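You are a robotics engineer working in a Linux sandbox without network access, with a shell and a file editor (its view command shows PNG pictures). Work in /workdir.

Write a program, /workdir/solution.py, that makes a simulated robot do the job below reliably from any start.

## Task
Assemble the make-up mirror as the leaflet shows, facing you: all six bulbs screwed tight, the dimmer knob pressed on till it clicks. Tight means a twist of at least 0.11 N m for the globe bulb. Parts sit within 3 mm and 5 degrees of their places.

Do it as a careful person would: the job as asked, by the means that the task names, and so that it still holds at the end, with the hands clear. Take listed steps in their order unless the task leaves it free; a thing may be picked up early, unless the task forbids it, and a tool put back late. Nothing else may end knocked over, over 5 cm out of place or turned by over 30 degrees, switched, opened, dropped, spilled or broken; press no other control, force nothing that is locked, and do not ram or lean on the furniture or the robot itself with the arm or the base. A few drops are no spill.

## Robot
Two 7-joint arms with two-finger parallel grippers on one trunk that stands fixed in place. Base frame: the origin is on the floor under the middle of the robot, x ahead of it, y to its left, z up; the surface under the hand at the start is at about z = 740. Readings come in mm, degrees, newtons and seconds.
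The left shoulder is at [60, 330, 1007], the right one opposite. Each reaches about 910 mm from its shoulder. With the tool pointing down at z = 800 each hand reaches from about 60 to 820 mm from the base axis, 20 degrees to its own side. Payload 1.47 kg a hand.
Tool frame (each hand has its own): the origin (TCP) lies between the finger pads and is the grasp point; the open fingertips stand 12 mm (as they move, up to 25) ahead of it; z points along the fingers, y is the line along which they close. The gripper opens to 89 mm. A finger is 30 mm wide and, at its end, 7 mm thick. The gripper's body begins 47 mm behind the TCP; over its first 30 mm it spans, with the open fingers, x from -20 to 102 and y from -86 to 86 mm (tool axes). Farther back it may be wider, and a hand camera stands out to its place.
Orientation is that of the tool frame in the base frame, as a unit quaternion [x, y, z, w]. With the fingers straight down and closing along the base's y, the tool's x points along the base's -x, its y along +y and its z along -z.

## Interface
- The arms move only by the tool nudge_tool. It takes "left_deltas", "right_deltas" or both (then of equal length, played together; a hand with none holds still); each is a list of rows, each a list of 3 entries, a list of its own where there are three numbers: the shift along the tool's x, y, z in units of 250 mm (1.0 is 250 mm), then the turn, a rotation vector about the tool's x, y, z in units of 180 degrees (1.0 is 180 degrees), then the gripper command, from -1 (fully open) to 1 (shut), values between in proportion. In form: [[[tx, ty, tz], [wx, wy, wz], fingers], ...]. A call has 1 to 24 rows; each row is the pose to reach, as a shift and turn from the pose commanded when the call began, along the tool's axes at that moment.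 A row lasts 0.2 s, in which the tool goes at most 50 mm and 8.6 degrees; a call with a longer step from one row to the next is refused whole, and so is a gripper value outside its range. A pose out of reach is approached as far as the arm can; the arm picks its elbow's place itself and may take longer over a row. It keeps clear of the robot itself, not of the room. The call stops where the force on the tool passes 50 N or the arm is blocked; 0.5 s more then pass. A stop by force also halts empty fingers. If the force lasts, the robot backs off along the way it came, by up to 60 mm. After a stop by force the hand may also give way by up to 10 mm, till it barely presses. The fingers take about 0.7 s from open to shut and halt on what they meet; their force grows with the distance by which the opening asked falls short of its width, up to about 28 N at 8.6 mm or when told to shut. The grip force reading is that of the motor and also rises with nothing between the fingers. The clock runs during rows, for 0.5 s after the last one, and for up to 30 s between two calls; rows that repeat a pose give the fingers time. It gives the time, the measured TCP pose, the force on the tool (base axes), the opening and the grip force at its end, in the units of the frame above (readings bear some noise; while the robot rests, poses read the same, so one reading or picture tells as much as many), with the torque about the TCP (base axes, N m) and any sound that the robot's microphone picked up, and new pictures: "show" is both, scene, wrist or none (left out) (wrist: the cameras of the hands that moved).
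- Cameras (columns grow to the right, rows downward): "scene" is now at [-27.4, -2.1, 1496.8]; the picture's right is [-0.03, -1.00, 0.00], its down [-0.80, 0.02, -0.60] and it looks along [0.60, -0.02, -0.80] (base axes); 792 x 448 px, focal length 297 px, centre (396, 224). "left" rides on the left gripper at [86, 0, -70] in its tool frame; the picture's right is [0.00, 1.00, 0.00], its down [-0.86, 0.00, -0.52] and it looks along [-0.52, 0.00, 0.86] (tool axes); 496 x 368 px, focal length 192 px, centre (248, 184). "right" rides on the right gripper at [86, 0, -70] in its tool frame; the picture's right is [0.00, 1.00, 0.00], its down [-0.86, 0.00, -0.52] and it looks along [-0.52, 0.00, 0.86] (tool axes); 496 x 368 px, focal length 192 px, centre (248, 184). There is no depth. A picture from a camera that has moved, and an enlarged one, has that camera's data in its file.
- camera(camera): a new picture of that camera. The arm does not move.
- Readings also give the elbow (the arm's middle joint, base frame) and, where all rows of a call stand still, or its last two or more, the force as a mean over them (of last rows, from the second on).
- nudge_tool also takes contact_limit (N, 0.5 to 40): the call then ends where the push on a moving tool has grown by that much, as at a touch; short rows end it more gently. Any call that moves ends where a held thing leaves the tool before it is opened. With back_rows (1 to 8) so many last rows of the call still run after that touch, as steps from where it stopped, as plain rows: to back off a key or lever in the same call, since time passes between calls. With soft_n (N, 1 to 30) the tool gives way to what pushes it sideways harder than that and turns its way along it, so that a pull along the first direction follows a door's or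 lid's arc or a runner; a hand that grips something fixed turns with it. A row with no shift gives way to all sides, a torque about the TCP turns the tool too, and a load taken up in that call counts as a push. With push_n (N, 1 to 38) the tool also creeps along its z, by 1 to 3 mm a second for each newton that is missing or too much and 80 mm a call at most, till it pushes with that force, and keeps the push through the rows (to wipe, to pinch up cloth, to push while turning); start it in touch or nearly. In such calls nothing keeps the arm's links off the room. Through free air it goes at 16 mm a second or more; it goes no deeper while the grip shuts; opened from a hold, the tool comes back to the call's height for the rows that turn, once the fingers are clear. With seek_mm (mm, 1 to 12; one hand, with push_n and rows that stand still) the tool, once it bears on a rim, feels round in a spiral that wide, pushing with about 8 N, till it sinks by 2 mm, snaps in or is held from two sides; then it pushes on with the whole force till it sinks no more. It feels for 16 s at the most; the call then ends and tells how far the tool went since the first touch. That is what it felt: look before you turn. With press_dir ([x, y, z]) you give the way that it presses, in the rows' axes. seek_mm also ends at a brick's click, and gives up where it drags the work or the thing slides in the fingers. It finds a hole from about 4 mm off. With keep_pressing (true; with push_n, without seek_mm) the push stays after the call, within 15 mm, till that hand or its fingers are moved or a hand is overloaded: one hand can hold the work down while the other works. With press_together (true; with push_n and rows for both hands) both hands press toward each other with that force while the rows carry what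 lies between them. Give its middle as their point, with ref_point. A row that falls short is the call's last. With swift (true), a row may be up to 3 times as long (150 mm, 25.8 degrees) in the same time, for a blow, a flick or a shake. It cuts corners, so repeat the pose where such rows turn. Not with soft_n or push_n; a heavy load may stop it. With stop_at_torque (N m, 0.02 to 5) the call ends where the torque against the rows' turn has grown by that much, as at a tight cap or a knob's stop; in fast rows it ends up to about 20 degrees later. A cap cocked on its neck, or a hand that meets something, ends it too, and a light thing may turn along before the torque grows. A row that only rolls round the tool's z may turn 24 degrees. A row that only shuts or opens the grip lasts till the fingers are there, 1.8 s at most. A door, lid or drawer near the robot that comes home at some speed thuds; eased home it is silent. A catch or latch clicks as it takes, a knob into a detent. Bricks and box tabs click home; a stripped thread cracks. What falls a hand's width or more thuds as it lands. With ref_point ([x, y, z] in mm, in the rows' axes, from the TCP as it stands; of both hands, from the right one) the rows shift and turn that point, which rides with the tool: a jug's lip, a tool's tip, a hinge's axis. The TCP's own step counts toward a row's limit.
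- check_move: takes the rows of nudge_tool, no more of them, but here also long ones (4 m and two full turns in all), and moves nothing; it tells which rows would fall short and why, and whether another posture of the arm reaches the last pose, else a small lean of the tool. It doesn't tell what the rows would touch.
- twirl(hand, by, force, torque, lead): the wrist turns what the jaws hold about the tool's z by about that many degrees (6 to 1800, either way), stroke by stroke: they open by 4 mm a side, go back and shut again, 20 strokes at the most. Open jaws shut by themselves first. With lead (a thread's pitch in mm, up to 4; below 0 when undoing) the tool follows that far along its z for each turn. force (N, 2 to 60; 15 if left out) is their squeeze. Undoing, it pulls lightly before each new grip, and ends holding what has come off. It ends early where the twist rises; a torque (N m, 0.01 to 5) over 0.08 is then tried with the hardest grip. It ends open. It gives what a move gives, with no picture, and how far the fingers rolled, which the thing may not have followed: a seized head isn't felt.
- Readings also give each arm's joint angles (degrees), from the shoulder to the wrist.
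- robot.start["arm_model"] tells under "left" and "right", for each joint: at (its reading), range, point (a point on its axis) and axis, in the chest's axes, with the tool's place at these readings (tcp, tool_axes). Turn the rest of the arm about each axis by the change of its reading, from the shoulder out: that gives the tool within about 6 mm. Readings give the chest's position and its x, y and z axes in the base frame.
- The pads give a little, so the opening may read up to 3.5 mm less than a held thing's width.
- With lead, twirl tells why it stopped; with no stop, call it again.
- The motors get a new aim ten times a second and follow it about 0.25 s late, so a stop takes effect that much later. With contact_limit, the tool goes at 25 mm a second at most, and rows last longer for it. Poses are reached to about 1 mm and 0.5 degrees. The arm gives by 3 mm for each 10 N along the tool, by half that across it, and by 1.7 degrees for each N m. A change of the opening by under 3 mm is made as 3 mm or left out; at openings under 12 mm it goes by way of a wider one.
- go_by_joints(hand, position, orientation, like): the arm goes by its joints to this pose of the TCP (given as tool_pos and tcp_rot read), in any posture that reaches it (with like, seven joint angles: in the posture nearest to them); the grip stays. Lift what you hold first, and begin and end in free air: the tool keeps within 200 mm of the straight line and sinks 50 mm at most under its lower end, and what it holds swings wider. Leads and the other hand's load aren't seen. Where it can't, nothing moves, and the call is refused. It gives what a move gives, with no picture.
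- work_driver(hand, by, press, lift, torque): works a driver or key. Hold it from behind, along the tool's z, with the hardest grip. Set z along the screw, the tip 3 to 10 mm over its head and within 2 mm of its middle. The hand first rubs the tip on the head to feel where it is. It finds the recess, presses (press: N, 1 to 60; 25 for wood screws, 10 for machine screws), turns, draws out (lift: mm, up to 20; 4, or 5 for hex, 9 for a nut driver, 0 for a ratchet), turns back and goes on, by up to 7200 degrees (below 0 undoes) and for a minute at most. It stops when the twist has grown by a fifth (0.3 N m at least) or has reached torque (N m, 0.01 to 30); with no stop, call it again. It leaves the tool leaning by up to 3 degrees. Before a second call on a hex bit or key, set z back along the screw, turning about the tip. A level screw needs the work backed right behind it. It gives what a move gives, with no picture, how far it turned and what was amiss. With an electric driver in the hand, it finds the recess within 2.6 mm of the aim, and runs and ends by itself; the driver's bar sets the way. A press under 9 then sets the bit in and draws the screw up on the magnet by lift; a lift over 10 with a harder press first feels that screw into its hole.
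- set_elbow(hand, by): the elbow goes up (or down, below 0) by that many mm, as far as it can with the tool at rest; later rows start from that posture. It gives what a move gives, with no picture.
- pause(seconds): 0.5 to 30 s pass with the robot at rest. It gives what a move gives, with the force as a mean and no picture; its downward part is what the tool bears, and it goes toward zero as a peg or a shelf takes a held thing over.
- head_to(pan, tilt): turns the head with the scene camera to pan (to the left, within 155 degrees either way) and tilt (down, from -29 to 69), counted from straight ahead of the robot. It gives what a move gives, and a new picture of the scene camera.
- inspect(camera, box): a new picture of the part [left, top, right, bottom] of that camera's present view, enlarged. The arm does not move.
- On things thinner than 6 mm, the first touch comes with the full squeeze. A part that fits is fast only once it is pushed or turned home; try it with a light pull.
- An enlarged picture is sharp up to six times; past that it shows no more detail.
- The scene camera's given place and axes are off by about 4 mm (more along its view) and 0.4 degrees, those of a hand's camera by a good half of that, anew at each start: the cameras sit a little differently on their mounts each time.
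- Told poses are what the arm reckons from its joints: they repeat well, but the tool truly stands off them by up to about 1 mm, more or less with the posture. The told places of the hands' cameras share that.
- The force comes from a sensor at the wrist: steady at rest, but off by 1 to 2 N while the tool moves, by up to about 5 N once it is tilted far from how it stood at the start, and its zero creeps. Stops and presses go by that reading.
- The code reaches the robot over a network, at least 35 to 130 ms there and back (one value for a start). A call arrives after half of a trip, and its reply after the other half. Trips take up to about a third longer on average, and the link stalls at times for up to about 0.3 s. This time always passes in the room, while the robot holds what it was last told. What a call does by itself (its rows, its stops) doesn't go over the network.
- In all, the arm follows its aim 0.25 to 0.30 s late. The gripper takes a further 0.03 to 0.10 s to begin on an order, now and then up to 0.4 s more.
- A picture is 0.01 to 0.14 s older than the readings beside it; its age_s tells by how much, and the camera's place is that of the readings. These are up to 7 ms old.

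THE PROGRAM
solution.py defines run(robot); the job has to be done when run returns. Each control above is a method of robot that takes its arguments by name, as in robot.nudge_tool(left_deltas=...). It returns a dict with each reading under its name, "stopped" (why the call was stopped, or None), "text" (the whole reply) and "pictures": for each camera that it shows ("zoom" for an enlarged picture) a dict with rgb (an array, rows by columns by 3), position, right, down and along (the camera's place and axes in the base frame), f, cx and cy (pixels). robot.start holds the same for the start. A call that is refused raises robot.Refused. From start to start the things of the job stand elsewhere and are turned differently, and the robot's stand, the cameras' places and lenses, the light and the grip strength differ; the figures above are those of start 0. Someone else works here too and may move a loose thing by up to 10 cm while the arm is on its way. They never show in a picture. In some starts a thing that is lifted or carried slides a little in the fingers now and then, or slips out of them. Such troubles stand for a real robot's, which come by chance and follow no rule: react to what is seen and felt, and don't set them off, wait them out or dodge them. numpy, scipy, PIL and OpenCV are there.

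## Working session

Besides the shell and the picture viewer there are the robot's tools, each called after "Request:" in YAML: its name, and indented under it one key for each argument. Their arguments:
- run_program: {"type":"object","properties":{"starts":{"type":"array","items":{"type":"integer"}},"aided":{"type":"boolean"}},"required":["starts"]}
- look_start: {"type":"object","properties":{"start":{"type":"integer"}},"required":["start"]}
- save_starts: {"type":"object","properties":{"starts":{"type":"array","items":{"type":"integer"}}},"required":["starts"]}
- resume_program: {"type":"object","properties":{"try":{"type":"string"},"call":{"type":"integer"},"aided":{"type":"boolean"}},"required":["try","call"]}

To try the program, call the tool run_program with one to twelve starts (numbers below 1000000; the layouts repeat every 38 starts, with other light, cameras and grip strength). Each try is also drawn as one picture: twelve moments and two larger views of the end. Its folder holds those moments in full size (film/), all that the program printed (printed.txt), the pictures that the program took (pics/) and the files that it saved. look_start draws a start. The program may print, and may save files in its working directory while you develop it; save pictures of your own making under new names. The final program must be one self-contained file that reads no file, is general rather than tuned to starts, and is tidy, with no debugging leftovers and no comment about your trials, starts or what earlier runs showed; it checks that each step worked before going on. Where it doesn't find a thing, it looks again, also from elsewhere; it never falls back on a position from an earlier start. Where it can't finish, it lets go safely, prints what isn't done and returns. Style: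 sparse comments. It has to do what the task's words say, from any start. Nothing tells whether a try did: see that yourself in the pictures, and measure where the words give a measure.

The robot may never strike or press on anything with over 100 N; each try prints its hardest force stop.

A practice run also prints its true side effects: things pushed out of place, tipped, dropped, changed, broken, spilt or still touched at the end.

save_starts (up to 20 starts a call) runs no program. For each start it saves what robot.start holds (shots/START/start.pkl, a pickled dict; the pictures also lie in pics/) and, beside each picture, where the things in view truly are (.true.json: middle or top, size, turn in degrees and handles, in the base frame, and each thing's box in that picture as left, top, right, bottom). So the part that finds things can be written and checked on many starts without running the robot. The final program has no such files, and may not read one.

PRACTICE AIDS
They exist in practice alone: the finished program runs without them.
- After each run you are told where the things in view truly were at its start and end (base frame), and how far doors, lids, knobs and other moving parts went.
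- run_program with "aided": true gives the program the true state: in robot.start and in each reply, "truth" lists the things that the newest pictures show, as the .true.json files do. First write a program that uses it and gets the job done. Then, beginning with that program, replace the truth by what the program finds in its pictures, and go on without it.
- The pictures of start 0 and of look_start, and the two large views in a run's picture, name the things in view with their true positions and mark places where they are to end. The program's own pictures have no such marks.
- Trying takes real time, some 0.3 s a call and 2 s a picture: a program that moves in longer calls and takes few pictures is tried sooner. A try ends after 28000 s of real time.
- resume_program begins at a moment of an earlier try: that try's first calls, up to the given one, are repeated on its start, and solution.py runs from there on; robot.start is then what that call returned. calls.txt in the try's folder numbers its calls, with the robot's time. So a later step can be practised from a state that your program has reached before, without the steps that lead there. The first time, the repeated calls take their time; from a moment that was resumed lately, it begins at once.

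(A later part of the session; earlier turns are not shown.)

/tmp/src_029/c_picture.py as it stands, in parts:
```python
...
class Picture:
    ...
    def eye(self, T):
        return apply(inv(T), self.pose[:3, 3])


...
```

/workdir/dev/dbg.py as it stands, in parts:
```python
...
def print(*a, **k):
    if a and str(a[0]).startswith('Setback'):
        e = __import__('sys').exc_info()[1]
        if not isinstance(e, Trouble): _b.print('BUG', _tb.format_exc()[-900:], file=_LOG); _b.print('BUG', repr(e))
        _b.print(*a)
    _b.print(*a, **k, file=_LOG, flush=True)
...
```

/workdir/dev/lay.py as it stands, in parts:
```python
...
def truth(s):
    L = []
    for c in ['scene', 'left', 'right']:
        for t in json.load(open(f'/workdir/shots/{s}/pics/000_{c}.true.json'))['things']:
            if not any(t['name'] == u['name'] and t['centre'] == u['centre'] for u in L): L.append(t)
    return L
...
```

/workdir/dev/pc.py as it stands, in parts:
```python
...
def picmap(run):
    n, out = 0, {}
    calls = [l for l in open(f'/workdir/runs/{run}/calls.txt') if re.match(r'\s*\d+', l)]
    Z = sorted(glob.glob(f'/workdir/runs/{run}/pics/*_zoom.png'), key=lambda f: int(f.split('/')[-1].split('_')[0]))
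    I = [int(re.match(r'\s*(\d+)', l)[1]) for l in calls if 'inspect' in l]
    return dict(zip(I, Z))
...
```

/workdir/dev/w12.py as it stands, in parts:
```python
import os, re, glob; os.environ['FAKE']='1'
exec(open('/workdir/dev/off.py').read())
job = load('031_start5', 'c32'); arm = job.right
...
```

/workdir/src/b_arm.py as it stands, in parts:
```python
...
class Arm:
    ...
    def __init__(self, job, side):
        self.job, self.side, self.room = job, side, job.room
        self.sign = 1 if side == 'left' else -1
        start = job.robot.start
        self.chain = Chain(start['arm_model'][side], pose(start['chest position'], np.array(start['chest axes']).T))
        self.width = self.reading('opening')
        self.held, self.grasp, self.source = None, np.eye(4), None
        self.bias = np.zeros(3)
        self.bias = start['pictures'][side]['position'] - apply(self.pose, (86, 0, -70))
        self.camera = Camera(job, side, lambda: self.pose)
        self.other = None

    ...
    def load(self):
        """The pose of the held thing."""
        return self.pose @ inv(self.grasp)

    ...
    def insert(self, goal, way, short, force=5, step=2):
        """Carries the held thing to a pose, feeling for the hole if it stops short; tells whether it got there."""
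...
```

View /workdir/runs/036_start50/film.png

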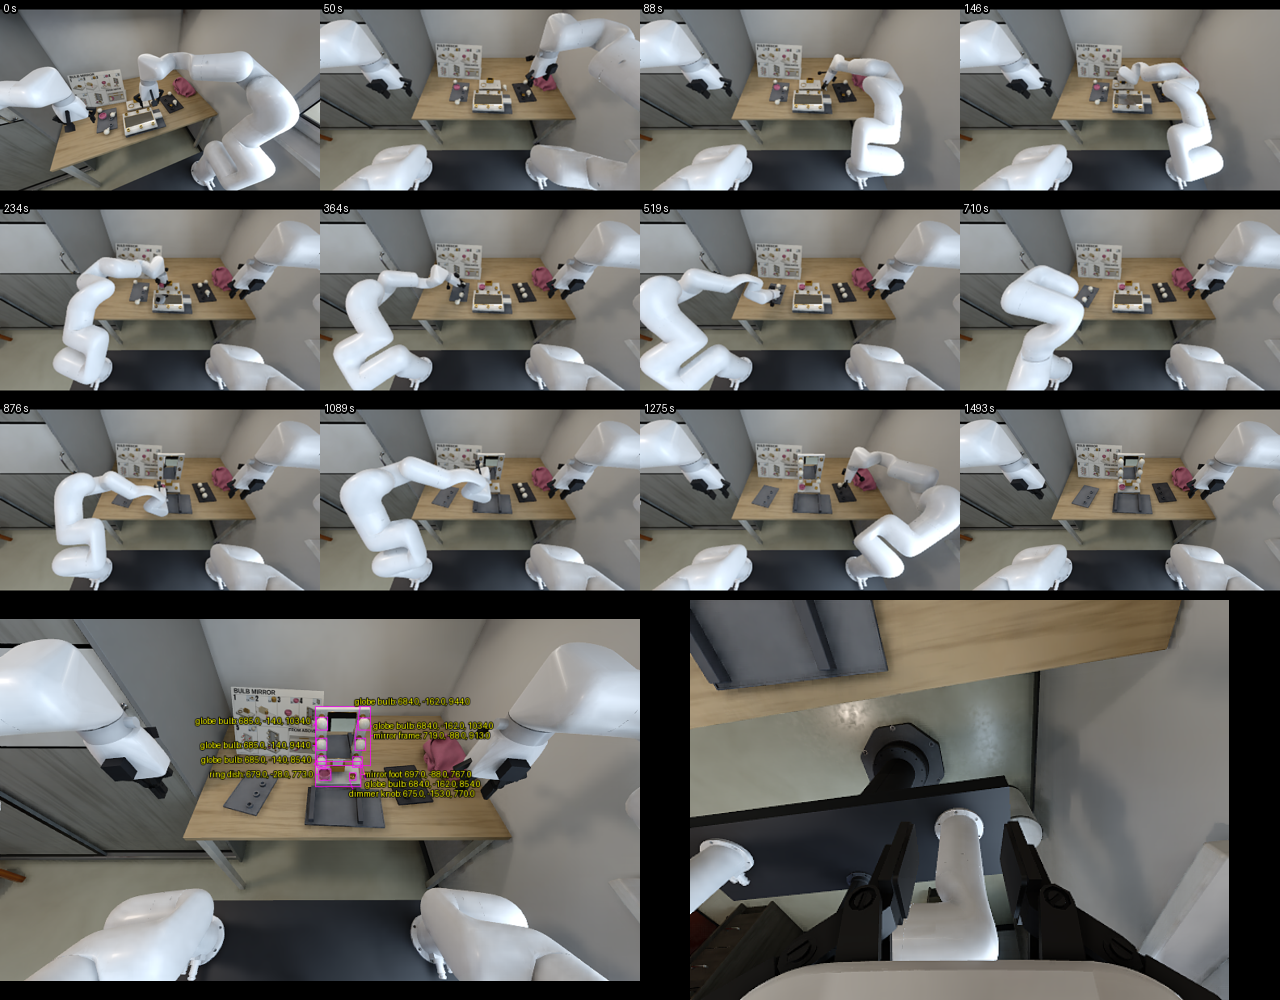

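```bash
cd /workdir; cat dev/lg.sh; grep -n "" runs/036_start50/log.txt | sed -n '315,470p' | grep -v go_b | cut -c1-200 | sed 's/ q=\[[^]]*\]//; s/ T=\[[^]]*\]//'
```

```text
# usage: lg.sh run from to [width]
sed -n "${2:-1},${3:-\$}p" /workdir/runs/$1/log.txt | sed 's/ q=\[[^]]*\]//; s/the force on the tool changed by as much as was asked.*/TOUCH/; s/ (left hand)//; s/ (right hand)//' | cut -c1-${4:-170}
315:   grasp [-0.3 0.7 14.0] axis [0.64 -0.01 0.77] tool [0.50 -0.04 -0.86]
316:#252 t=353.9 nudg5 L  p=[748.7 219.3 834.0] F=[0.1 0.4 -0.3] op=38.8 
317:>> check_hold left
318:   grasp [0.0 -0.1 13.8] axis [0.65 -0.01 0.76]
319:    bulb 22 at [765.2 218.4 819.4] err [-0.8 1.4 0.4] yaw -91.3/-35.0 tilt 71.0/69 (#253)
324:>> check_hold left
325:   grasp [0.2 0.1 14.5] axis [0.66 -0.01 0.75]
326:    bulb 22 at [698.3 137.9 838.5] err [0.3 -0.1 0.5] yaw 33.1/100.0 tilt 0.4/2 (#258)
327:#259 t=361.6 nudg4 L  p=[695.0 147.0 815.4] F=[-0.2 0.7 0.1] op=38.8 
328:#260 t=364.3 nudg10 L contact_limit=2.5 p=[695.9 146.5 800.0] F=[-0.1 0.2 0.4] op=38.8 stopped in row 10 (left hand): the force on the tool cha
329:#261 t=365.3 nudg1 L  p=[695.8 146.5 800.0] F=[-0.1 0.4 -0.2] op=51.2 
330:#262 t=366.6 nudg3 L  p=[679.2 186.1 848.6] F=[0.0 0.3 0.0] op=51.7 
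331:>> look_round left
335:#266 t=371.5 nudg2 L  p=[496.8 152.1 905.7] F=[0.2 0.3 -0.4] op=88.7 
336:    bulb 25 at [577.8 144.0 778.8] err [-0.2 1.0 0.8] yaw -26.6/-122.0 tilt 0.0/0 (#269)
337:    bulb 26 at [533.4 171.2 759.9] err [-0.6 2.2 -0.1] yaw -124.0/-128.0 tilt 91.2/92 (#269)
338:>> stand_bulb left bulb 26
339:>> take left bulb 26
343:#273 t=380.4 nudg2 L  p=[477.9 208.1 821.8] F=[0.0 0.1 0.1] op=50.8 
344:#275 t=381.3 nudg1 L  p=[500.5 193.6 793.3] F=[0.5 0.9 0.0] op=50.8 
345:#276 t=383.5 nudg8 L contact_limit=5 p=[517.4 180.4 770.6] F=[-0.2 0.4 0.1] op=50.8 
346:#277 t=385.0 nudg1 L  p=[517.3 180.4 770.6] F=[-0.4 0.6 0.0] op=39.3 
347:   grasp [-0.6 -0.8 14.6] axis [0.77 -0.00 0.64] tool [0.56 -0.37 -0.74]
348:#278 t=386.6 nudg5 L  p=[517.4 180.2 825.0] F=[0.0 0.1 -0.4] op=39.3 
349:>> check_hold left
350:   grasp [-0.7 -0.1 14.6] axis [0.76 -0.00 0.65]
351:    bulb 26 at [533.6 169.7 814.8] err [-0.4 0.7 -0.2] yaw -124.0/-128.0 tilt 91.6/92 (#279)
354:>> check_hold left
355:   grasp [-0.8 -0.1 14.6] axis [0.78 -0.01 0.62]
356:    bulb 26 at [473.5 345.1 817.5] err [-1.5 1.1 0.5] yaw -90.1/-59.0 tilt 70.8/69 (#282)
357:#283 t=392.0 nudg4 L  p=[460.3 340.1 790.6] F=[0.0 0.2 -0.2] op=39.3 
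358:#284 t=394.7 nudg10 L contact_limit=2.5 p=[460.6 340.5 774.2] F=[0.3 -0.9 0.2] op=39.3 stopped in row 10 (left hand): the force on the tool changed
359:#285 t=395.6 nudg1 L  p=[460.6 340.5 774.2] F=[-0.1 -0.4 -0.2] op=50.8 
360:#286 t=396.9 nudg3 L  p=[440.1 330.3 835.4] F=[0.3 -0.3 -0.2] op=50.8 
361:>> look_round left
362:#287 t=399.6 nudg6 L  p=[432.9 323.3 905.2] F=[-0.5 0.1 -0.2] op=88.7 
363:    bulb 26 at [474.9 351.3 756.3] err [-1.1 1.3 0.3] yaw -93.6/-15.0 tilt 67.2/69 (#289)
364:>> stand_bulb left bulb 26
365:>> take left bulb 26
368:#292 t=406.9 nudg2 L  p=[443.7 355.5 840.5] F=[-0.1 0.3 -0.2] op=50.8 
369:#294 t=407.9 nudg1 L  p=[453.3 353.7 804.1] F=[-0.6 -0.6 0.3] op=50.8 
370:#295 t=410.1 nudg8 L contact_limit=5 p=[462.1 352.8 773.2] F=[-0.2 0.2 -0.2] op=50.8 
371:#296 t=411.2 nudg1 L  p=[461.8 352.5 773.0] F=[-0.4 0.0 0.2] op=39.3 
372:   grasp [-0.2 0.1 14.1] axis [0.81 0.00 0.59] tool [0.26 -0.04 -0.96]
373:#297 t=412.9 nudg5 L  p=[462.3 352.7 827.9] F=[0.0 0.6 -0.3] op=39.3 
374:>> check_hold left
375:   grasp [-0.2 0.2 14.5] axis [0.80 -0.01 0.59]
376:    bulb 26 at [475.3 351.0 810.9] err [-0.7 1.0 -0.1] yaw -93.7/-19.0 tilt 69.1/69 (#298)
383:>> check_hold left
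384:   grasp [0.4 -0.0 14.1] axis [0.80 -0.01 0.60]
385:    bulb 26 at [637.9 141.7 838.4] err [0.9 0.7 1.4] yaw 93.4/166.0 tilt 0.5/0 (#305)
386:#306 t=422.5 nudg4 L  p=[627.8 141.9 813.6] F=[0.0 0.7 -0.9] op=39.3 
387:#307 t=424.6 nudg10 L contact_limit=2.5 p=[628.3 142.3 802.8] F=[0.1 0.1 0.5] op=39.3 stopped in row 8 (left hand): the force on the tool chan
388:#308 t=425.9 nudg4 L push_n=5 p=[628.7 141.1 802.5] F=[-0.2 1.1 5.8] op=39.3 
389:#309 t=442.7 nudg2 L push_n=5 seek_mm=4 p=[626.0 136.5 803.8] F=[3.1 1.4 3.1] op=39.3 the left tool went since the first touch: [-2.4, -4.6, 
390:#310 t=444.0 nudg4 L push_n=5 p=[626.0 136.6 803.4] F=[2.4 1.8 4.5] op=39.3 
391:!! stand_bulb: a bulb does not go into its holder
392:!! fit_frame: a bulb does not go into its holder
393:Setback: a bulb does not go into its holder.
394:>> clear_hand left
395:>> set_down left
402:#317 t=452.3 nudg3 L  p=[461.1 352.7 789.8] F=[0.1 0.1 -0.1] op=39.3 
403:#318 t=454.0 nudg11 L contact_limit=2.5 p=[460.9 352.7 772.8] F=[-0.6 0.2 0.8] op=39.3 stopped in row 6 (left hand): the force on the tool change
404:#319 t=454.9 nudg1 L  p=[460.9 352.7 772.8] F=[0.0 0.2 0.0] op=49.6 
405:#320 t=458.2 nudg5 L contact_limit=15 p=[442.9 356.1 835.1] F=[-0.2 0.0 -0.2] op=49.6 
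406:>> clear_hand right
407:>> survey
411:    frame at [526.0 -102.2 789.0] err [-0.0 0.8 0.0] yaw -2.5/-3.0 tilt 0.0/0 (#330)
412:    bulb 27 at [634.7 -369.9 778.3] err [2.7 0.1 0.3] yaw -26.6/-169.0 tilt 0.0/0 (#330)
413:    bulb 28 at [573.3 -374.4 778.3] err [1.3 0.6 0.3] yaw -26.6/-110.0 tilt 0.0/2 (#330)
414:    bulb 29 at [693.9 -361.6 778.3] err [1.9 0.4 0.3] yaw -26.6/-168.0 tilt 0.0/0 (#330)
415:    bulb 30 at [563.6 199.7 778.3] err [3.6 3.7 0.3] yaw -26.6/-124.0 tilt 0.0/11 (#330)
416:    bulb 31 at [464.3 358.8 749.3] err [-11.7 4.8 -6.7] yaw -26.6/16.0 tilt 0.0/69 (#330)
417:    bulb 32 at [681.1 178.1 778.3] err [3.1 4.1 0.3] yaw -26.6/92.0 tilt 0.0/7 (#330)
418:== saved c330 at call 330
419:    knob at [676.2 -152.8 769.8] err [1.2 0.2 -0.2] yaw -90.0/-91.0 tilt 0.0/0 (#330)
420:>> fit_frame
421:>> look_round left
425:#334 t=471.4 nudg2 L  p=[443.4 389.7 904.4] F=[0.0 0.7 0.3] op=88.7 
426:    bulb 31 at [475.2 355.0 756.1] err [-0.8 1.0 0.1] yaw -98.4/16.0 tilt 69.1/69 (#336)
427:>> stand_bulb left bulb 31
428:>> take left bulb 31
432:#340 t=481.0 nudg2 L  p=[445.2 361.8 840.5] F=[0.0 0.3 0.1] op=50.8 
433:#342 t=481.9 nudg1 L  p=[454.4 360.5 804.0] F=[0.2 -0.1 -0.2] op=50.8 
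434:#343 t=484.0 nudg8 L contact_limit=5 p=[462.1 357.1 772.3] F=[0.1 0.2 0.1] op=50.8 
435:#344 t=485.5 nudg1 L  p=[462.0 357.1 772.3] F=[0.3 0.6 0.0] op=38.8 
436:   grasp [0.3 -0.9 13.9] axis [0.82 -0.00 0.58] tool [0.25 -0.06 -0.97]
437:#345 t=487.1 nudg5 L  p=[461.7 357.2 826.5] F=[-0.1 0.1 -0.5] op=38.8 
438:>> check_hold left
439:   grasp [0.6 -0.0 14.1] axis [0.80 -0.01 0.60]
440:    bulb 31 at [474.9 354.5 809.8] err [-1.1 1.5 -0.2] yaw -98.0/18.0 tilt 67.9/69 (#346)
447:>> check_hold left
448:   grasp [-1.5 0.0 12.6] axis [0.79 -0.00 0.62]
449:    bulb 31 at [616.9 184.8 841.4] err [0.9 0.8 1.4] yaw 93.6/-177.0 tilt 1.0/1 (#353)
450:#354 t=496.7 nudg4 L  p=[606.3 185.3 811.4] F=[-0.3 0.5 -0.1] op=38.8 
451:#355 t=498.4 nudg10 L contact_limit=2.5 p=[606.4 185.2 805.6] F=[-0.3 0.4 -0.1] op=38.8 stopped in row 6 (left hand): the force on the tool c
452:#356 t=499.7 nudg4 L push_n=5 p=[606.7 185.1 802.5] F=[-0.1 0.1 6.2] op=38.8 
453:#357 t=501.1 nudg4 L push_n=5 p=[606.5 184.6 802.8] F=[-0.4 0.8 5.1] op=38.8 
454:#358 t=517.9 nudg2 L push_n=5 seek_mm=4 p=[604.0 186.0 802.8] F=[-2.1 -2.0 4.4] op=38.8 the left tool went since the first touch: [-2.6, 1.6, 
455:#359 t=519.2 nudg4 L push_n=5 p=[604.1 186.0 802.6] F=[-1.7 -1.8 4.4] op=38.8 
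456:!! stand_bulb: a bulb does not go into its holder
457:!! fit_frame: a bulb does not go into its holder
458:Setback: a bulb does not go into its holder.
459:>> clear_hand left
460:>> set_down left
466:#365 t=526.9 nudg3 L  p=[463.6 358.1 788.4] F=[0.0 -0.1 -0.2] op=38.8 
467:#366 t=528.5 nudg10 L contact_limit=2.5 p=[463.6 357.6 771.8] F=[-0.3 0.3 0.1] op=38.8 stopped in row 5 (left hand): the force on the tool change
468:#367 t=529.5 nudg1 L  p=[463.7 357.6 771.9] F=[-0.2 0.2 0.3] op=48.5 
469:#368 t=533.4 nudg5 L contact_limit=15 p=[443.7 363.0 834.1] F=[-0.5 0.9 -0.7] op=48.5 
470:>> clear_hand right
```

```bash
cd /workdir; ls runs/036_start50 | head -30; cat dev/pc.py; python3 - <<'EOF'
import json
d=json.load(open('/workdir/runs/036_start50/truth.json'))
print(type(d), list(d)[:10] if isinstance(d,dict) else len(d))
EOF
```

```text
calls.txt
film
film.png
log.txt
pics
printed.txt
solution.py
state_c101.pkl
state_c117.pkl
state_c143.pkl
state_c170.pkl
state_c330.pkl
state_c377.pkl
state_c447.pkl
state_c494.pkl
state_c57.pkl
state_c573.pkl
state_c645.pkl
state_c699.pkl
state_c758.pkl
state_c833.pkl
state_c890.pkl
state_c949.pkl
"""call number -> picture file of a whole try"""
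import glob, re
def picmap(run):
    n, out = 0, {}
    calls = [l for l in open(f'/workdir/runs/{run}/calls.txt') if re.match(r'\s*\d+', l)]
    Z = sorted(glob.glob(f'/workdir/runs/{run}/pics/*_zoom.png'), key=lambda f: int(f.split('/')[-1].split('_')[0]))
    I = [int(re.match(r'\s*(\d+)', l)[1]) for l in calls if 'inspect' in l]
    return dict(zip(I, Z))
if __name__ == '__main__':
    import sys
    from PIL import Image
    m = picmap(sys.argv[1]); ims = [Image.open(m[int(c)]).resize((496, 368)) for c in sys.argv[2:]]; w = min(3, len(ims))
    S = Image.new('RGB', (496 * w, 368 * ((len(ims) + w - 1) // w)))
    for i, im in enumerate(ims): S.paste(im, (i % w * 496, i // w * 368))
    S.save('/workdir/v/a.png')Traceback (most recent call last):
  File "<stdin>", line 2, in <module>
FileNotFoundError: [Errno 2] No such file or directory: '/workdir/runs/036_start50/truth.json'
```

```bash
cd /workdir; python3 dev/pc.py 036_start50 305 353 421 468 269 336; cat dev/off.py | head -30; grep -n "bulb .* at \[5[4-9]" runs/036_start50/log.txt | cut -c1-140 | sed -n 1,40p
```

```text
"""offline: load a saved job state"""
exec(open('/workdir/dev/vt.py').read())
exec(open('/workdir/dev/dbg.py').read())
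class Dummy:
    class Refused(Exception): pass
    start = {}
def load(run, tag): return begin(Dummy(), f'/workdir/runs/{run}/state_{tag}.pkl')
272:    bulb 21 at [572.7 -373.9 837.4] err [0.7 0.1 0.4] yaw -176.5/-110.0 tilt 0.9/2 (#216)
300:    bulb 25 at [577.4 145.0 838.9] err [0.4 1.0 0.9] yaw 123.4/-122.0 tilt 0.2/1 (#238)
336:    bulb 25 at [577.8 144.0 778.8] err [-0.2 1.0 0.8] yaw -26.6/-122.0 tilt 0.0/0 (#269)
413:    bulb 28 at [573.3 -374.4 778.3] err [1.3 0.6 0.3] yaw -26.6/-110.0 tilt 0.0/2 (#330)
415:    bulb 30 at [563.6 199.7 778.3] err [3.6 3.7 0.3] yaw -26.6/-124.0 tilt 0.0/11 (#330)
477:    bulb 34 at [573.3 -374.4 778.3] err [1.3 0.6 0.3] yaw -26.6/-110.0 tilt 0.0/2 (#377)
480:    bulb 37 at [546.2 236.6 778.3] err [2.2 3.6 0.3] yaw -26.6/-126.0 tilt 0.0/13 (#377)
489:    bulb 37 at [546.2 236.6 778.3] err [2.2 3.6 0.3] yaw -26.6/-126.0 tilt 0.0/13 (#382)
541:    bulb 36 at [599.0 218.3 838.5] err [1.0 0.3 1.5] yaw 93.4/-178.0 tilt 0.1/2 (#421)
570:    bulb 40 at [573.3 -374.4 778.3] err [1.3 0.6 0.3] yaw -26.6/-110.0 tilt 0.0/2 (#447)
605:    bulb 43 at [586.2 261.4 843.5] err [0.2 0.4 1.5] yaw 93.6/-178.0 tilt 2.7/1 (#468)
636:    bulb 47 at [573.3 -374.4 778.3] err [1.3 0.6 0.3] yaw -26.6/-110.0 tilt 0.0/2 (#494)
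675:    bulb 46 at [583.4 259.5 839.2] err [-0.6 1.5 1.2] yaw -176.6/124.0 tilt 2.9/1 (#521)
949:    bulb 47 at [571.3 -374.5 780.4] err [-0.7 0.5 2.4] yaw -26.6/-110.0 tilt 0.0/2 (#769)
```

View /workdir/v/a.png

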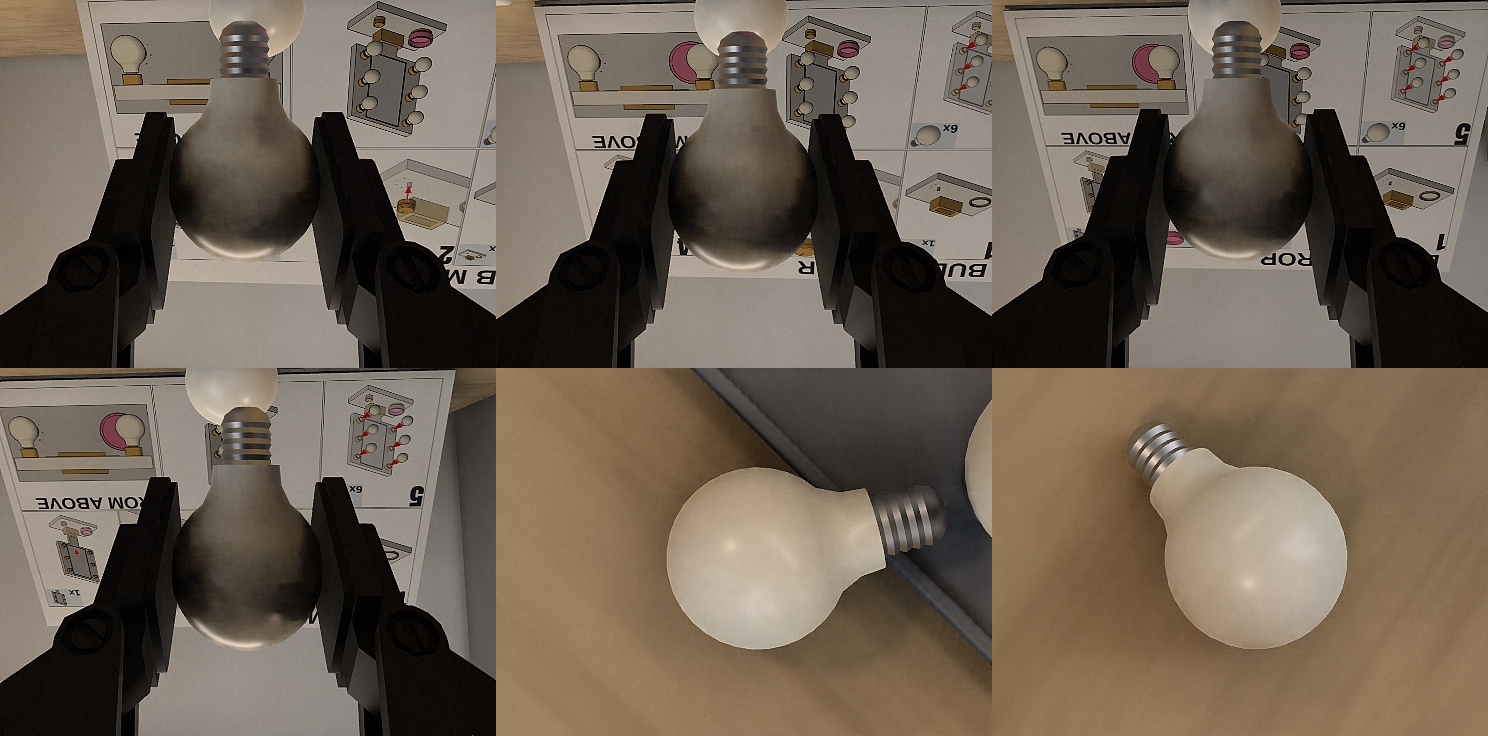

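```bash
cd /workdir; cat > /tmp/q.py <<'EOF'
exec(open('/workdir/dev/off.py').read())
import json,sys
sys.path.insert(0,'/workdir/dev')
from pc import picmap
m=picmap('036_start50')
job=load('036_start50','c330')
arm=job.left
for call,p,nb in ((305,(628.7,141.1,802.5),(578,143,778)),(353,(606.7,185.1,802.5),(560,196,778)),(421,(588.2,219,801.7),(544,233,778)),(468,(575.7,261.1,802.5),None)):
    d=json.load(open(m[call].replace('.png','.json')))
    C=np.eye(4); C[:3,:3]=np.array([d['right'],d['down'],d['along']]).T; C[:3,3]=d['position']
    print(call, {k:v for k,v in d.items() if k in ('position','along','f')})
    z=np.array(d['along']); 
    # wide-camera axes differ from the zoom's: print truth files if any
print(open('/workdir/runs/036_start50/calls.txt').read().split('\n')[304:312])
EOF
python3 /tmp/q.py 2>&1 | cut -c1-400; ls runs/036_start50/pics | head; sed -n 395,402p runs/036_start50/log.txt | cut -c1-200;  grep -E "^#(30[0-9]|35[0-9]|42[0-9]|47[0-3]) " runs/036_start50/log.txt | sed 's/like=\[[^]]*\]//' | cut -c1-170
```

```text
305 {'position': [520.9, 162.6, 830.6], 'along': [0.9805, -0.1733, -0.0926], 'f': 438.6}
353 {'position': [499.4, 203.6, 832.7], 'along': [0.9823, -0.1556, -0.104], 'f': 434.6}
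421 {'position': [481.1, 236.8, 831.6], 'along': [0.9828, -0.151, -0.1064], 'f': 435.9}
468 {'position': [469.4, 279.2, 830.9], 'along': [0.9845, -0.146, -0.0978], 'f': 434.6}
['305 420.6 s inspect', '306 422.5 s nudge_tool', '307 424.6 s nudge_tool', '308 425.9 s nudge_tool', '309 442.7 s nudge_tool', '310 444.0 s nudge_tool', '311 445.3 s go_by_joints', '312 446.6 s go_by_joints']
000_left.json
000_left.png
000_right.json
000_right.png
000_scene.json
000_scene.png
001_scene.json
001_scene.png
016_zoom.json
016_zoom.png
>> set_down left
#311 t=445.3 go_b L like=[126 -54 -109 129 -130 46 -54] off=0 p=[611.7 191.7 808.7] F=[0.3 -1.5 0.0] T=[-0.14 -0.12 0.01] op=39.3 q=[126 -54 -109 129 -130 46 -53] 
#312 t=446.6 go_b L like=[116 -53 -104 133 -119 46 -36] off=1 p=[589.7 240.0 814.1] F=[0.0 0.0 -0.4] T=[-0.04 -0.06 0.02] op=39.3 q=[116 -53 -104 133 -118 46 -36] 
#313 t=447.7 go_b L like=[105 -52 -99 137 -107 45 -18] off=1 p=[562.0 279.4 819.3] F=[0.0 0.3 -0.4] T=[-0.08 -0.05 0.00] op=39.3 q=[106 -51 -100 137 -108 44 -17] 
#314 t=448.9 go_b L like=[95 -51 -95 141 -96 45 -0] off=0 p=[529.7 311.7 824.4] F=[0.0 -0.1 -0.3] T=[-0.02 -0.03 0.03] op=39.3 q=[95 -51 -95 141 -96 45 -0] 
#315 t=450.0 go_b L like=[85 -50 -90 145 -85 44 18] off=0 p=[494.5 336.2 829.2] F=[-0.1 0.0 -0.6] T=[-0.03 -0.05 0.02] op=39.3 q=[85 -50 -90 145 -85 44 18] 
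#316 t=451.1 go_b L like=[75 -49 -85 149 -73 44 36] off=0 p=[460.6 352.9 833.4] F=[0.3 0.5 -0.3] T=[-0.08 0.03 0.00] op=39.3 q=[75 -48 -85 149 -73 44 36] 
#317 t=452.3 nudg3 L  p=[461.1 352.7 789.8] F=[0.1 0.1 -0.1] T=[-0.05 -0.01 0.01] op=39.3 q=[82 -46 -97 148 -82 38 41] 
#300 t=416.0 go_b L  off=1 p=[537.1 309.2 817.7] F=[-0.2 -0.1 -0.3] T=[-0.03 -0.06 0.02] op=39.3 q=[97 -68 -92 140 -104 60 2] 
#301 t=417.1 go_b L  off=1 p=[569.4 277.8 819.9] F=[0.3 0.3 -0.4] T=[-0.07 -0.03 0.00] op=39.3 q=[105 -62 -96 137 -111 55 -17] 
#302 t=418.3 go_b L  off=1 p=[596.6 238.1 827.4] F=[0.3 -0.3 -0.3] T=[-0.03 0.00 0.03] op=39.3 q=[114 -58 -100 133 -119 50 -37] 
#303 t=419.4 go_b L  off=0 p=[616.3 193.3 840.2] F=[-0.4 0.3 -0.8] T=[-0.10 -0.13 -0.03] op=39.3 q=[122 -53 -104 130 -127 45 -56] 
#304 t=420.6 go_b L  off=0 p=[627.4 143.0 856.9] F=[-0.1 0.5 -0.6] T=[-0.11 -0.10 -0.03] op=39.3 q=[130 -48 -108 126 -135 40 -76] 
#306 t=422.5 nudg4 L  p=[627.8 141.9 813.6] F=[0.0 0.7 -0.9] T=[-0.13 -0.13 -0.05] op=39.3 q=[134 -54 -113 125 -141 43 -73] 
#307 t=424.6 nudg10 L contact_limit=2.5 p=[628.3 142.3 802.8] F=[0.1 0.1 0.5] T=[-0.08 -0.05 0.01] op=39.3 q=[135 -55 -114 125 -142 44 -73] stopped in row 8 (left hand): 
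#308 t=425.9 nudg4 L push_n=5 p=[628.7 141.1 802.5] F=[-0.2 1.1 5.8] T=[-0.07 0.26 -0.06] op=39.3 q=[135 -56 -114 125 -143 43 -73] 
#309 t=442.7 nudg2 L push_n=5 seek_mm=4 p=[626.0 136.5 803.8] F=[3.1 1.4 3.1] T=[-0.04 -0.02 -0.02] op=39.3 q=[136 -55 -114 126 -142 47 -71] the left tool went since the 
#350 t=492.6 go_b L  off=2 p=[609.8 320.0 861.2] F=[0.0 0.3 -0.8] T=[-0.07 -0.10 -0.02] op=38.8 q=[108 -36 -106 133 -124 34 -32] 
#351 t=493.7 go_b L  off=2 p=[612.9 252.6 859.6] F=[-0.1 0.3 -0.5] T=[-0.09 -0.08 -0.02] op=38.8 q=[118 -35 -110 132 -132 31 -47] 
#352 t=494.7 go_b L  off=3 p=[606.4 185.9 857.7] F=[0.0 1.0 0.0] T=[-0.14 -0.02 -0.09] op=38.8 q=[129 -33 -115 130 -139 28 -62] 
#354 t=496.7 nudg4 L  p=[606.3 185.3 811.4] F=[-0.3 0.5 -0.1] T=[-0.10 -0.06 -0.01] op=38.8 q=[132 -42 -119 129 -145 33 -61] 
#355 t=498.4 nudg10 L contact_limit=2.5 p=[606.4 185.2 805.6] F=[-0.3 0.4 -0.1] T=[-0.09 -0.07 -0.02] op=38.8 q=[132 -43 -119 129 -146 34 -61] stopped in row 6 (left hand
#356 t=499.7 nudg4 L push_n=5 p=[606.7 185.1 802.5] F=[-0.1 0.1 6.2] T=[-0.02 0.27 -0.02] op=38.8 q=[133 -43 -120 129 -146 34 -61] 
#357 t=501.1 nudg4 L push_n=5 p=[606.5 184.6 802.8] F=[-0.4 0.8 5.1] T=[-0.04 0.24 -0.05] op=38.8 q=[133 -43 -120 129 -146 34 -61] 
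#358 t=517.9 nudg2 L push_n=5 seek_mm=4 p=[604.0 186.0 802.8] F=[-2.1 -2.0 4.4] T=[-0.19 0.11 -0.08] op=38.8 q=[131 -44 -118 130 -146 34 -63] the left tool went since the
#359 t=519.2 nudg4 L push_n=5 p=[604.1 186.0 802.6] F=[-1.7 -1.8 4.4] T=[-0.17 0.19 -0.09] op=38.8 q=[131 -44 -118 130 -146 34 -63] 
#420 t=600.9 go_b L  off=2 p=[588.0 219.4 856.2] F=[0.0 0.9 -0.1] T=[-0.13 -0.03 -0.06] op=38.8 q=[110 -52 -100 138 -138 40 -81] 
#422 t=602.8 nudg4 L  p=[588.2 219.0 813.3] F=[-0.5 0.3 0.0] T=[-0.07 -0.07 0.03] op=38.8 q=[114 -57 -107 137 -146 43 -78] 
#423 t=604.5 nudg10 L contact_limit=2.5 p=[588.2 219.2 806.8] F=[-0.1 0.7 0.1] T=[-0.11 -0.03 -0.03] op=38.8 q=[114 -58 -108 137 -148 43 -77] stopped in row 6 (left hand)
#424 t=605.8 nudg4 L push_n=5 p=[588.2 219.0 801.7] F=[0.1 0.9 5.0] T=[-0.04 0.20 -0.08] op=38.8 q=[115 -58 -109 136 -148 43 -78] 
#425 t=607.2 nudg4 L push_n=5 p=[588.2 219.0 801.7] F=[-0.3 0.8 4.8] T=[-0.04 0.14 -0.06] op=38.8 q=[115 -58 -109 136 -148 43 -78] 
#426 t=624.0 nudg2 L push_n=5 seek_mm=4 p=[589.4 222.1 801.0] F=[-5.5 2.3 5.6] T=[0.03 0.31 -0.02] op=38.8 q=[116 -57 -109 136 -146 44 -77] the left tool went since the f
#427 t=625.3 nudg4 L push_n=5 p=[591.2 222.0 801.2] F=[-2.7 1.2 4.8] T=[-0.01 0.28 -0.03] op=38.8 q=[116 -57 -109 136 -146 44 -76] 
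#428 t=626.6 go_b L  off=1 p=[585.0 258.2 803.5] F=[0.8 -1.2 1.4] T=[-0.22 -0.09 -0.06] op=38.8 q=[109 -62 -104 138 -137 50 -58] 
#429 t=627.7 go_b L  off=1 p=[570.9 292.5 805.0] F=[-0.6 0.8 -0.4] T=[-0.11 -0.12 -0.04] op=38.8 q=[102 -66 -100 140 -128 55 -38] 
#470 t=679.7 nudg10 L contact_limit=2.5 p=[575.8 260.8 803.0] F=[-0.7 0.6 0.8] T=[-0.06 -0.03 0.00] op=38.8 q=[78 39 -64 139 161 36 51] stopped in row 5 (left hand): the 
#471 t=681.1 nudg4 L push_n=5 p=[575.7 261.1 802.5] F=[-1.0 1.0 4.4] T=[-0.04 0.18 -0.05] op=38.8 q=[78 39 -64 138 160 35 51] 
#472 t=697.9 nudg2 L push_n=5 seek_mm=4 p=[568.7 260.5 800.2] F=[2.4 -2.8 4.0] T=[-0.18 -0.03 -0.04] op=38.8 q=[77 37 -64 141 161 38 48] the left tool went since the firs
#473 t=699.2 nudg4 L push_n=5 p=[568.4 261.0 799.9] F=[2.0 -3.2 6.6] T=[-0.16 0.13 -0.04] op=38.8 q=[77 37 -64 141 161 38 48] 
```

```bash
cd /workdir; python3 dev/pc.py 036_start50 88 96 97; cp v/a.png v/b.png; python3 dev/pc.py 036_start52 77 74 374 493 494 495 2>&1 | tail -1; grep -n -A22 "^#81 " runs/036_start52/log.txt | sed 's/ q=\[[^]]*\]//; s/like=\[[^]]*\]//' | cut -c1-170; grep -n -A25 "^#90 " runs/036_start50/log.txt | sed 's/ q=\[[^]]*\]//; s/like=\[[^]]*\]//' | cut -c1-170; grep -n -B14 "^#87 " runs/036_start50/log.txt | grep foot; grep -m3 "foot at" runs/036_start50/log.txt
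```

```text
KeyError: 495
93:#81 t=121.1 nudg1 R  p=[587.6 -392.7 777.9] F=[0.7 0.0 0.0] T=[-0.01 0.09 0.01] op=36.6 
94-!! take: the fingers missed the knob
95-!! fit_knob: the fingers missed the knob
96-Setback: the fingers missed the knob.
97->> clear_hand left
98->> clear_hand right
99-#82 t=124.4 nudg5 R contact_limit=15 p=[587.9 -392.3 842.8] F=[0.7 -0.4 -0.1] T=[0.05 0.10 0.00] op=36.6 
100->> survey
101-#83 t=125.8 go_b R  off=3 p=[519.7 -398.0 960.3] F=[0.4 -0.2 0.2] T=[0.02 0.06 0.01] op=36.6 
102-#84 t=128.0 go_b R  off=0 p=[425.7 -387.4 1050.0] F=[0.5 -0.4 0.4] T=[0.06 0.07 -0.01] op=36.6 
103-#85 t=129.4 go_b R  off=0 p=[316.5 -365.6 1102.4] F=[0.2 0.0 -0.2] T=[0.02 0.04 -0.01] op=36.6 
104-    frame at [436.7 -78.8 789.0] err [-0.3 0.2 0.0] yaw 1.5/1.0 tilt 0.0/0 (#93)
105-    knob at [509.4 -369.0 757.0] err [0.4 1.0 -0.0] yaw -0.0/-58.0 tilt 0.0/0 (#93)
106-    dish at [637.0 256.4 761.0] err [-0.0 0.4 0.0] yaw -0.0/91.0 tilt 0.0/0 (#93)
107-    bulb 21 at [478.9 248.2 757.3] err [-10.1 -4.8 -6.7] yaw -26.6/58.0 tilt 0.0/69 (#93)
108-    bulb 22 at [454.9 -290.1 757.3] err [1.9 12.9 -11.7] yaw -26.6/-78.0 tilt 0.0/87 (#93)
109-    bulb 23 at [437.7 -425.7 749.3] err [7.7 3.3 -16.7] yaw -26.6/-42.0 tilt 0.0/123 (#93)
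110-    bulb 24 at [654.3 164.5 757.3] err [-6.7 9.5 -6.7] yaw -26.6/-72.0 tilt 0.0/70 (#93)
111-    bulb 25 at [641.0 -284.6 757.3] err [5.0 10.4 -9.7] yaw -26.6/-27.0 tilt 0.0/88 (#93)
112-    bulb 26 at [371.9 87.8 749.3] err [-11.1 0.8 -6.7] yaw -26.6/81.0 tilt 0.0/69 (#93)
113-== saved c93 at call 93
114->> fit_knob
115->> look_round right
102:#90 t=117.6 nudg8 R contact_limit=5 p=[742.3 -99.2 812.5] F=[-0.4 0.1 -0.1] T=[0.00 -0.05 0.01] op=76.3 stopped in row 3 (right hand): the force on the tool changed b
103-!! take: the fingers met something by the foot
104-!! turn_foot: the fingers met something by the foot
105-Setback: the fingers met something by the foot.
106->> clear_hand left
107->> clear_hand right
108-#91 t=121.5 nudg5 R contact_limit=15 p=[704.3 -99.3 862.6] F=[-0.4 0.1 0.0] T=[-0.01 -0.05 -0.01] op=76.3 
109->> survey
110-#92 t=123.5 go_b R  off=1 p=[674.3 -235.9 967.1] F=[-0.3 -0.5 -0.2] T=[0.04 -0.05 0.04] op=76.3 
111-#93 t=124.6 go_b R  off=3 p=[578.3 -334.9 1040.7] F=[0.1 -0.2 0.1] T=[0.01 0.03 -0.02] op=76.3 
112-#94 t=126.5 go_b R  off=0 p=[449.9 -376.5 1084.0] F=[-0.1 -0.2 0.0] T=[0.02 -0.01 0.01] op=76.3 
113-#95 t=128.4 go_b R  off=0 p=[316.9 -366.0 1102.7] F=[-0.2 -0.1 0.0] T=[0.02 -0.04 0.00] op=76.3 
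114-    frame at [525.9 -102.3 789.0] err [-0.1 0.7 0.0] yaw -2.5/-3.0 tilt 0.0/0 (#101)
115-    foot at [735.1 -36.9 766.9] err [1.1 2.1 -0.1] yaw -91.9/-92.0 tilt 0.0/0 (#101)
116-    knob at [604.1 -378.5 757.0] err [1.1 1.5 0.0] yaw 0.0/-87.0 tilt 0.0/0 (#101)
117-    dish at [685.6 198.9 761.0] err [-0.4 1.9 0.0] yaw -0.0/-93.0 tilt 0.0/0 (#101)
118-    bulb 21 at [754.0 -434.7 757.3] err [-8.0 2.3 -6.7] yaw -26.6/-35.0 tilt 0.0/69 (#101)
119-    bulb 22 at [756.0 223.3 757.3] err [-10.0 3.3 -6.7] yaw -26.6/-12.0 tilt 0.0/68 (#101)
120-    bulb 23 at [695.5 -362.8 778.3] err [2.5 -0.8 0.3] yaw -26.6/-168.0 tilt 0.0/0 (#101)
121-    bulb 24 at [625.7 -418.0 757.3] err [10.7 -0.0 -6.7] yaw -26.6/122.0 tilt 0.0/69 (#101)
122-    bulb 25 at [670.3 123.6 757.3] err [-7.7 7.6 -6.7] yaw -26.6/28.0 tilt 0.0/70 (#101)
123-    bulb 26 at [524.2 177.1 749.3] err [-9.8 7.1 -10.7] yaw -26.6/-129.0 tilt 0.0/92 (#101)
124-== saved c101 at call 101
125->> turn_foot
126->> take right foot
127-#102 t=138.0 go_b R  off=1 p=[453.9 -378.7 1092.9] F=[0.4 -0.3 0.0] T=[0.04 0.06 -0.03] op=76.3 
99->> take right foot
    foot at [742.5 -92.6 767.0] err [6.5 9.4 0.0] yaw -92.1/-92.0 tilt 0.0/0 (#23)
    foot at [736.5 -100.0 766.9] err [0.5 2.0 -0.1] yaw -91.9/-92.0 tilt 0.0/0 (#57)
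    foot at [736.5 -100.0 766.9] err [0.5 2.0 -0.1] yaw -91.9/-92.0 tilt 0.0/0 (#63)
```

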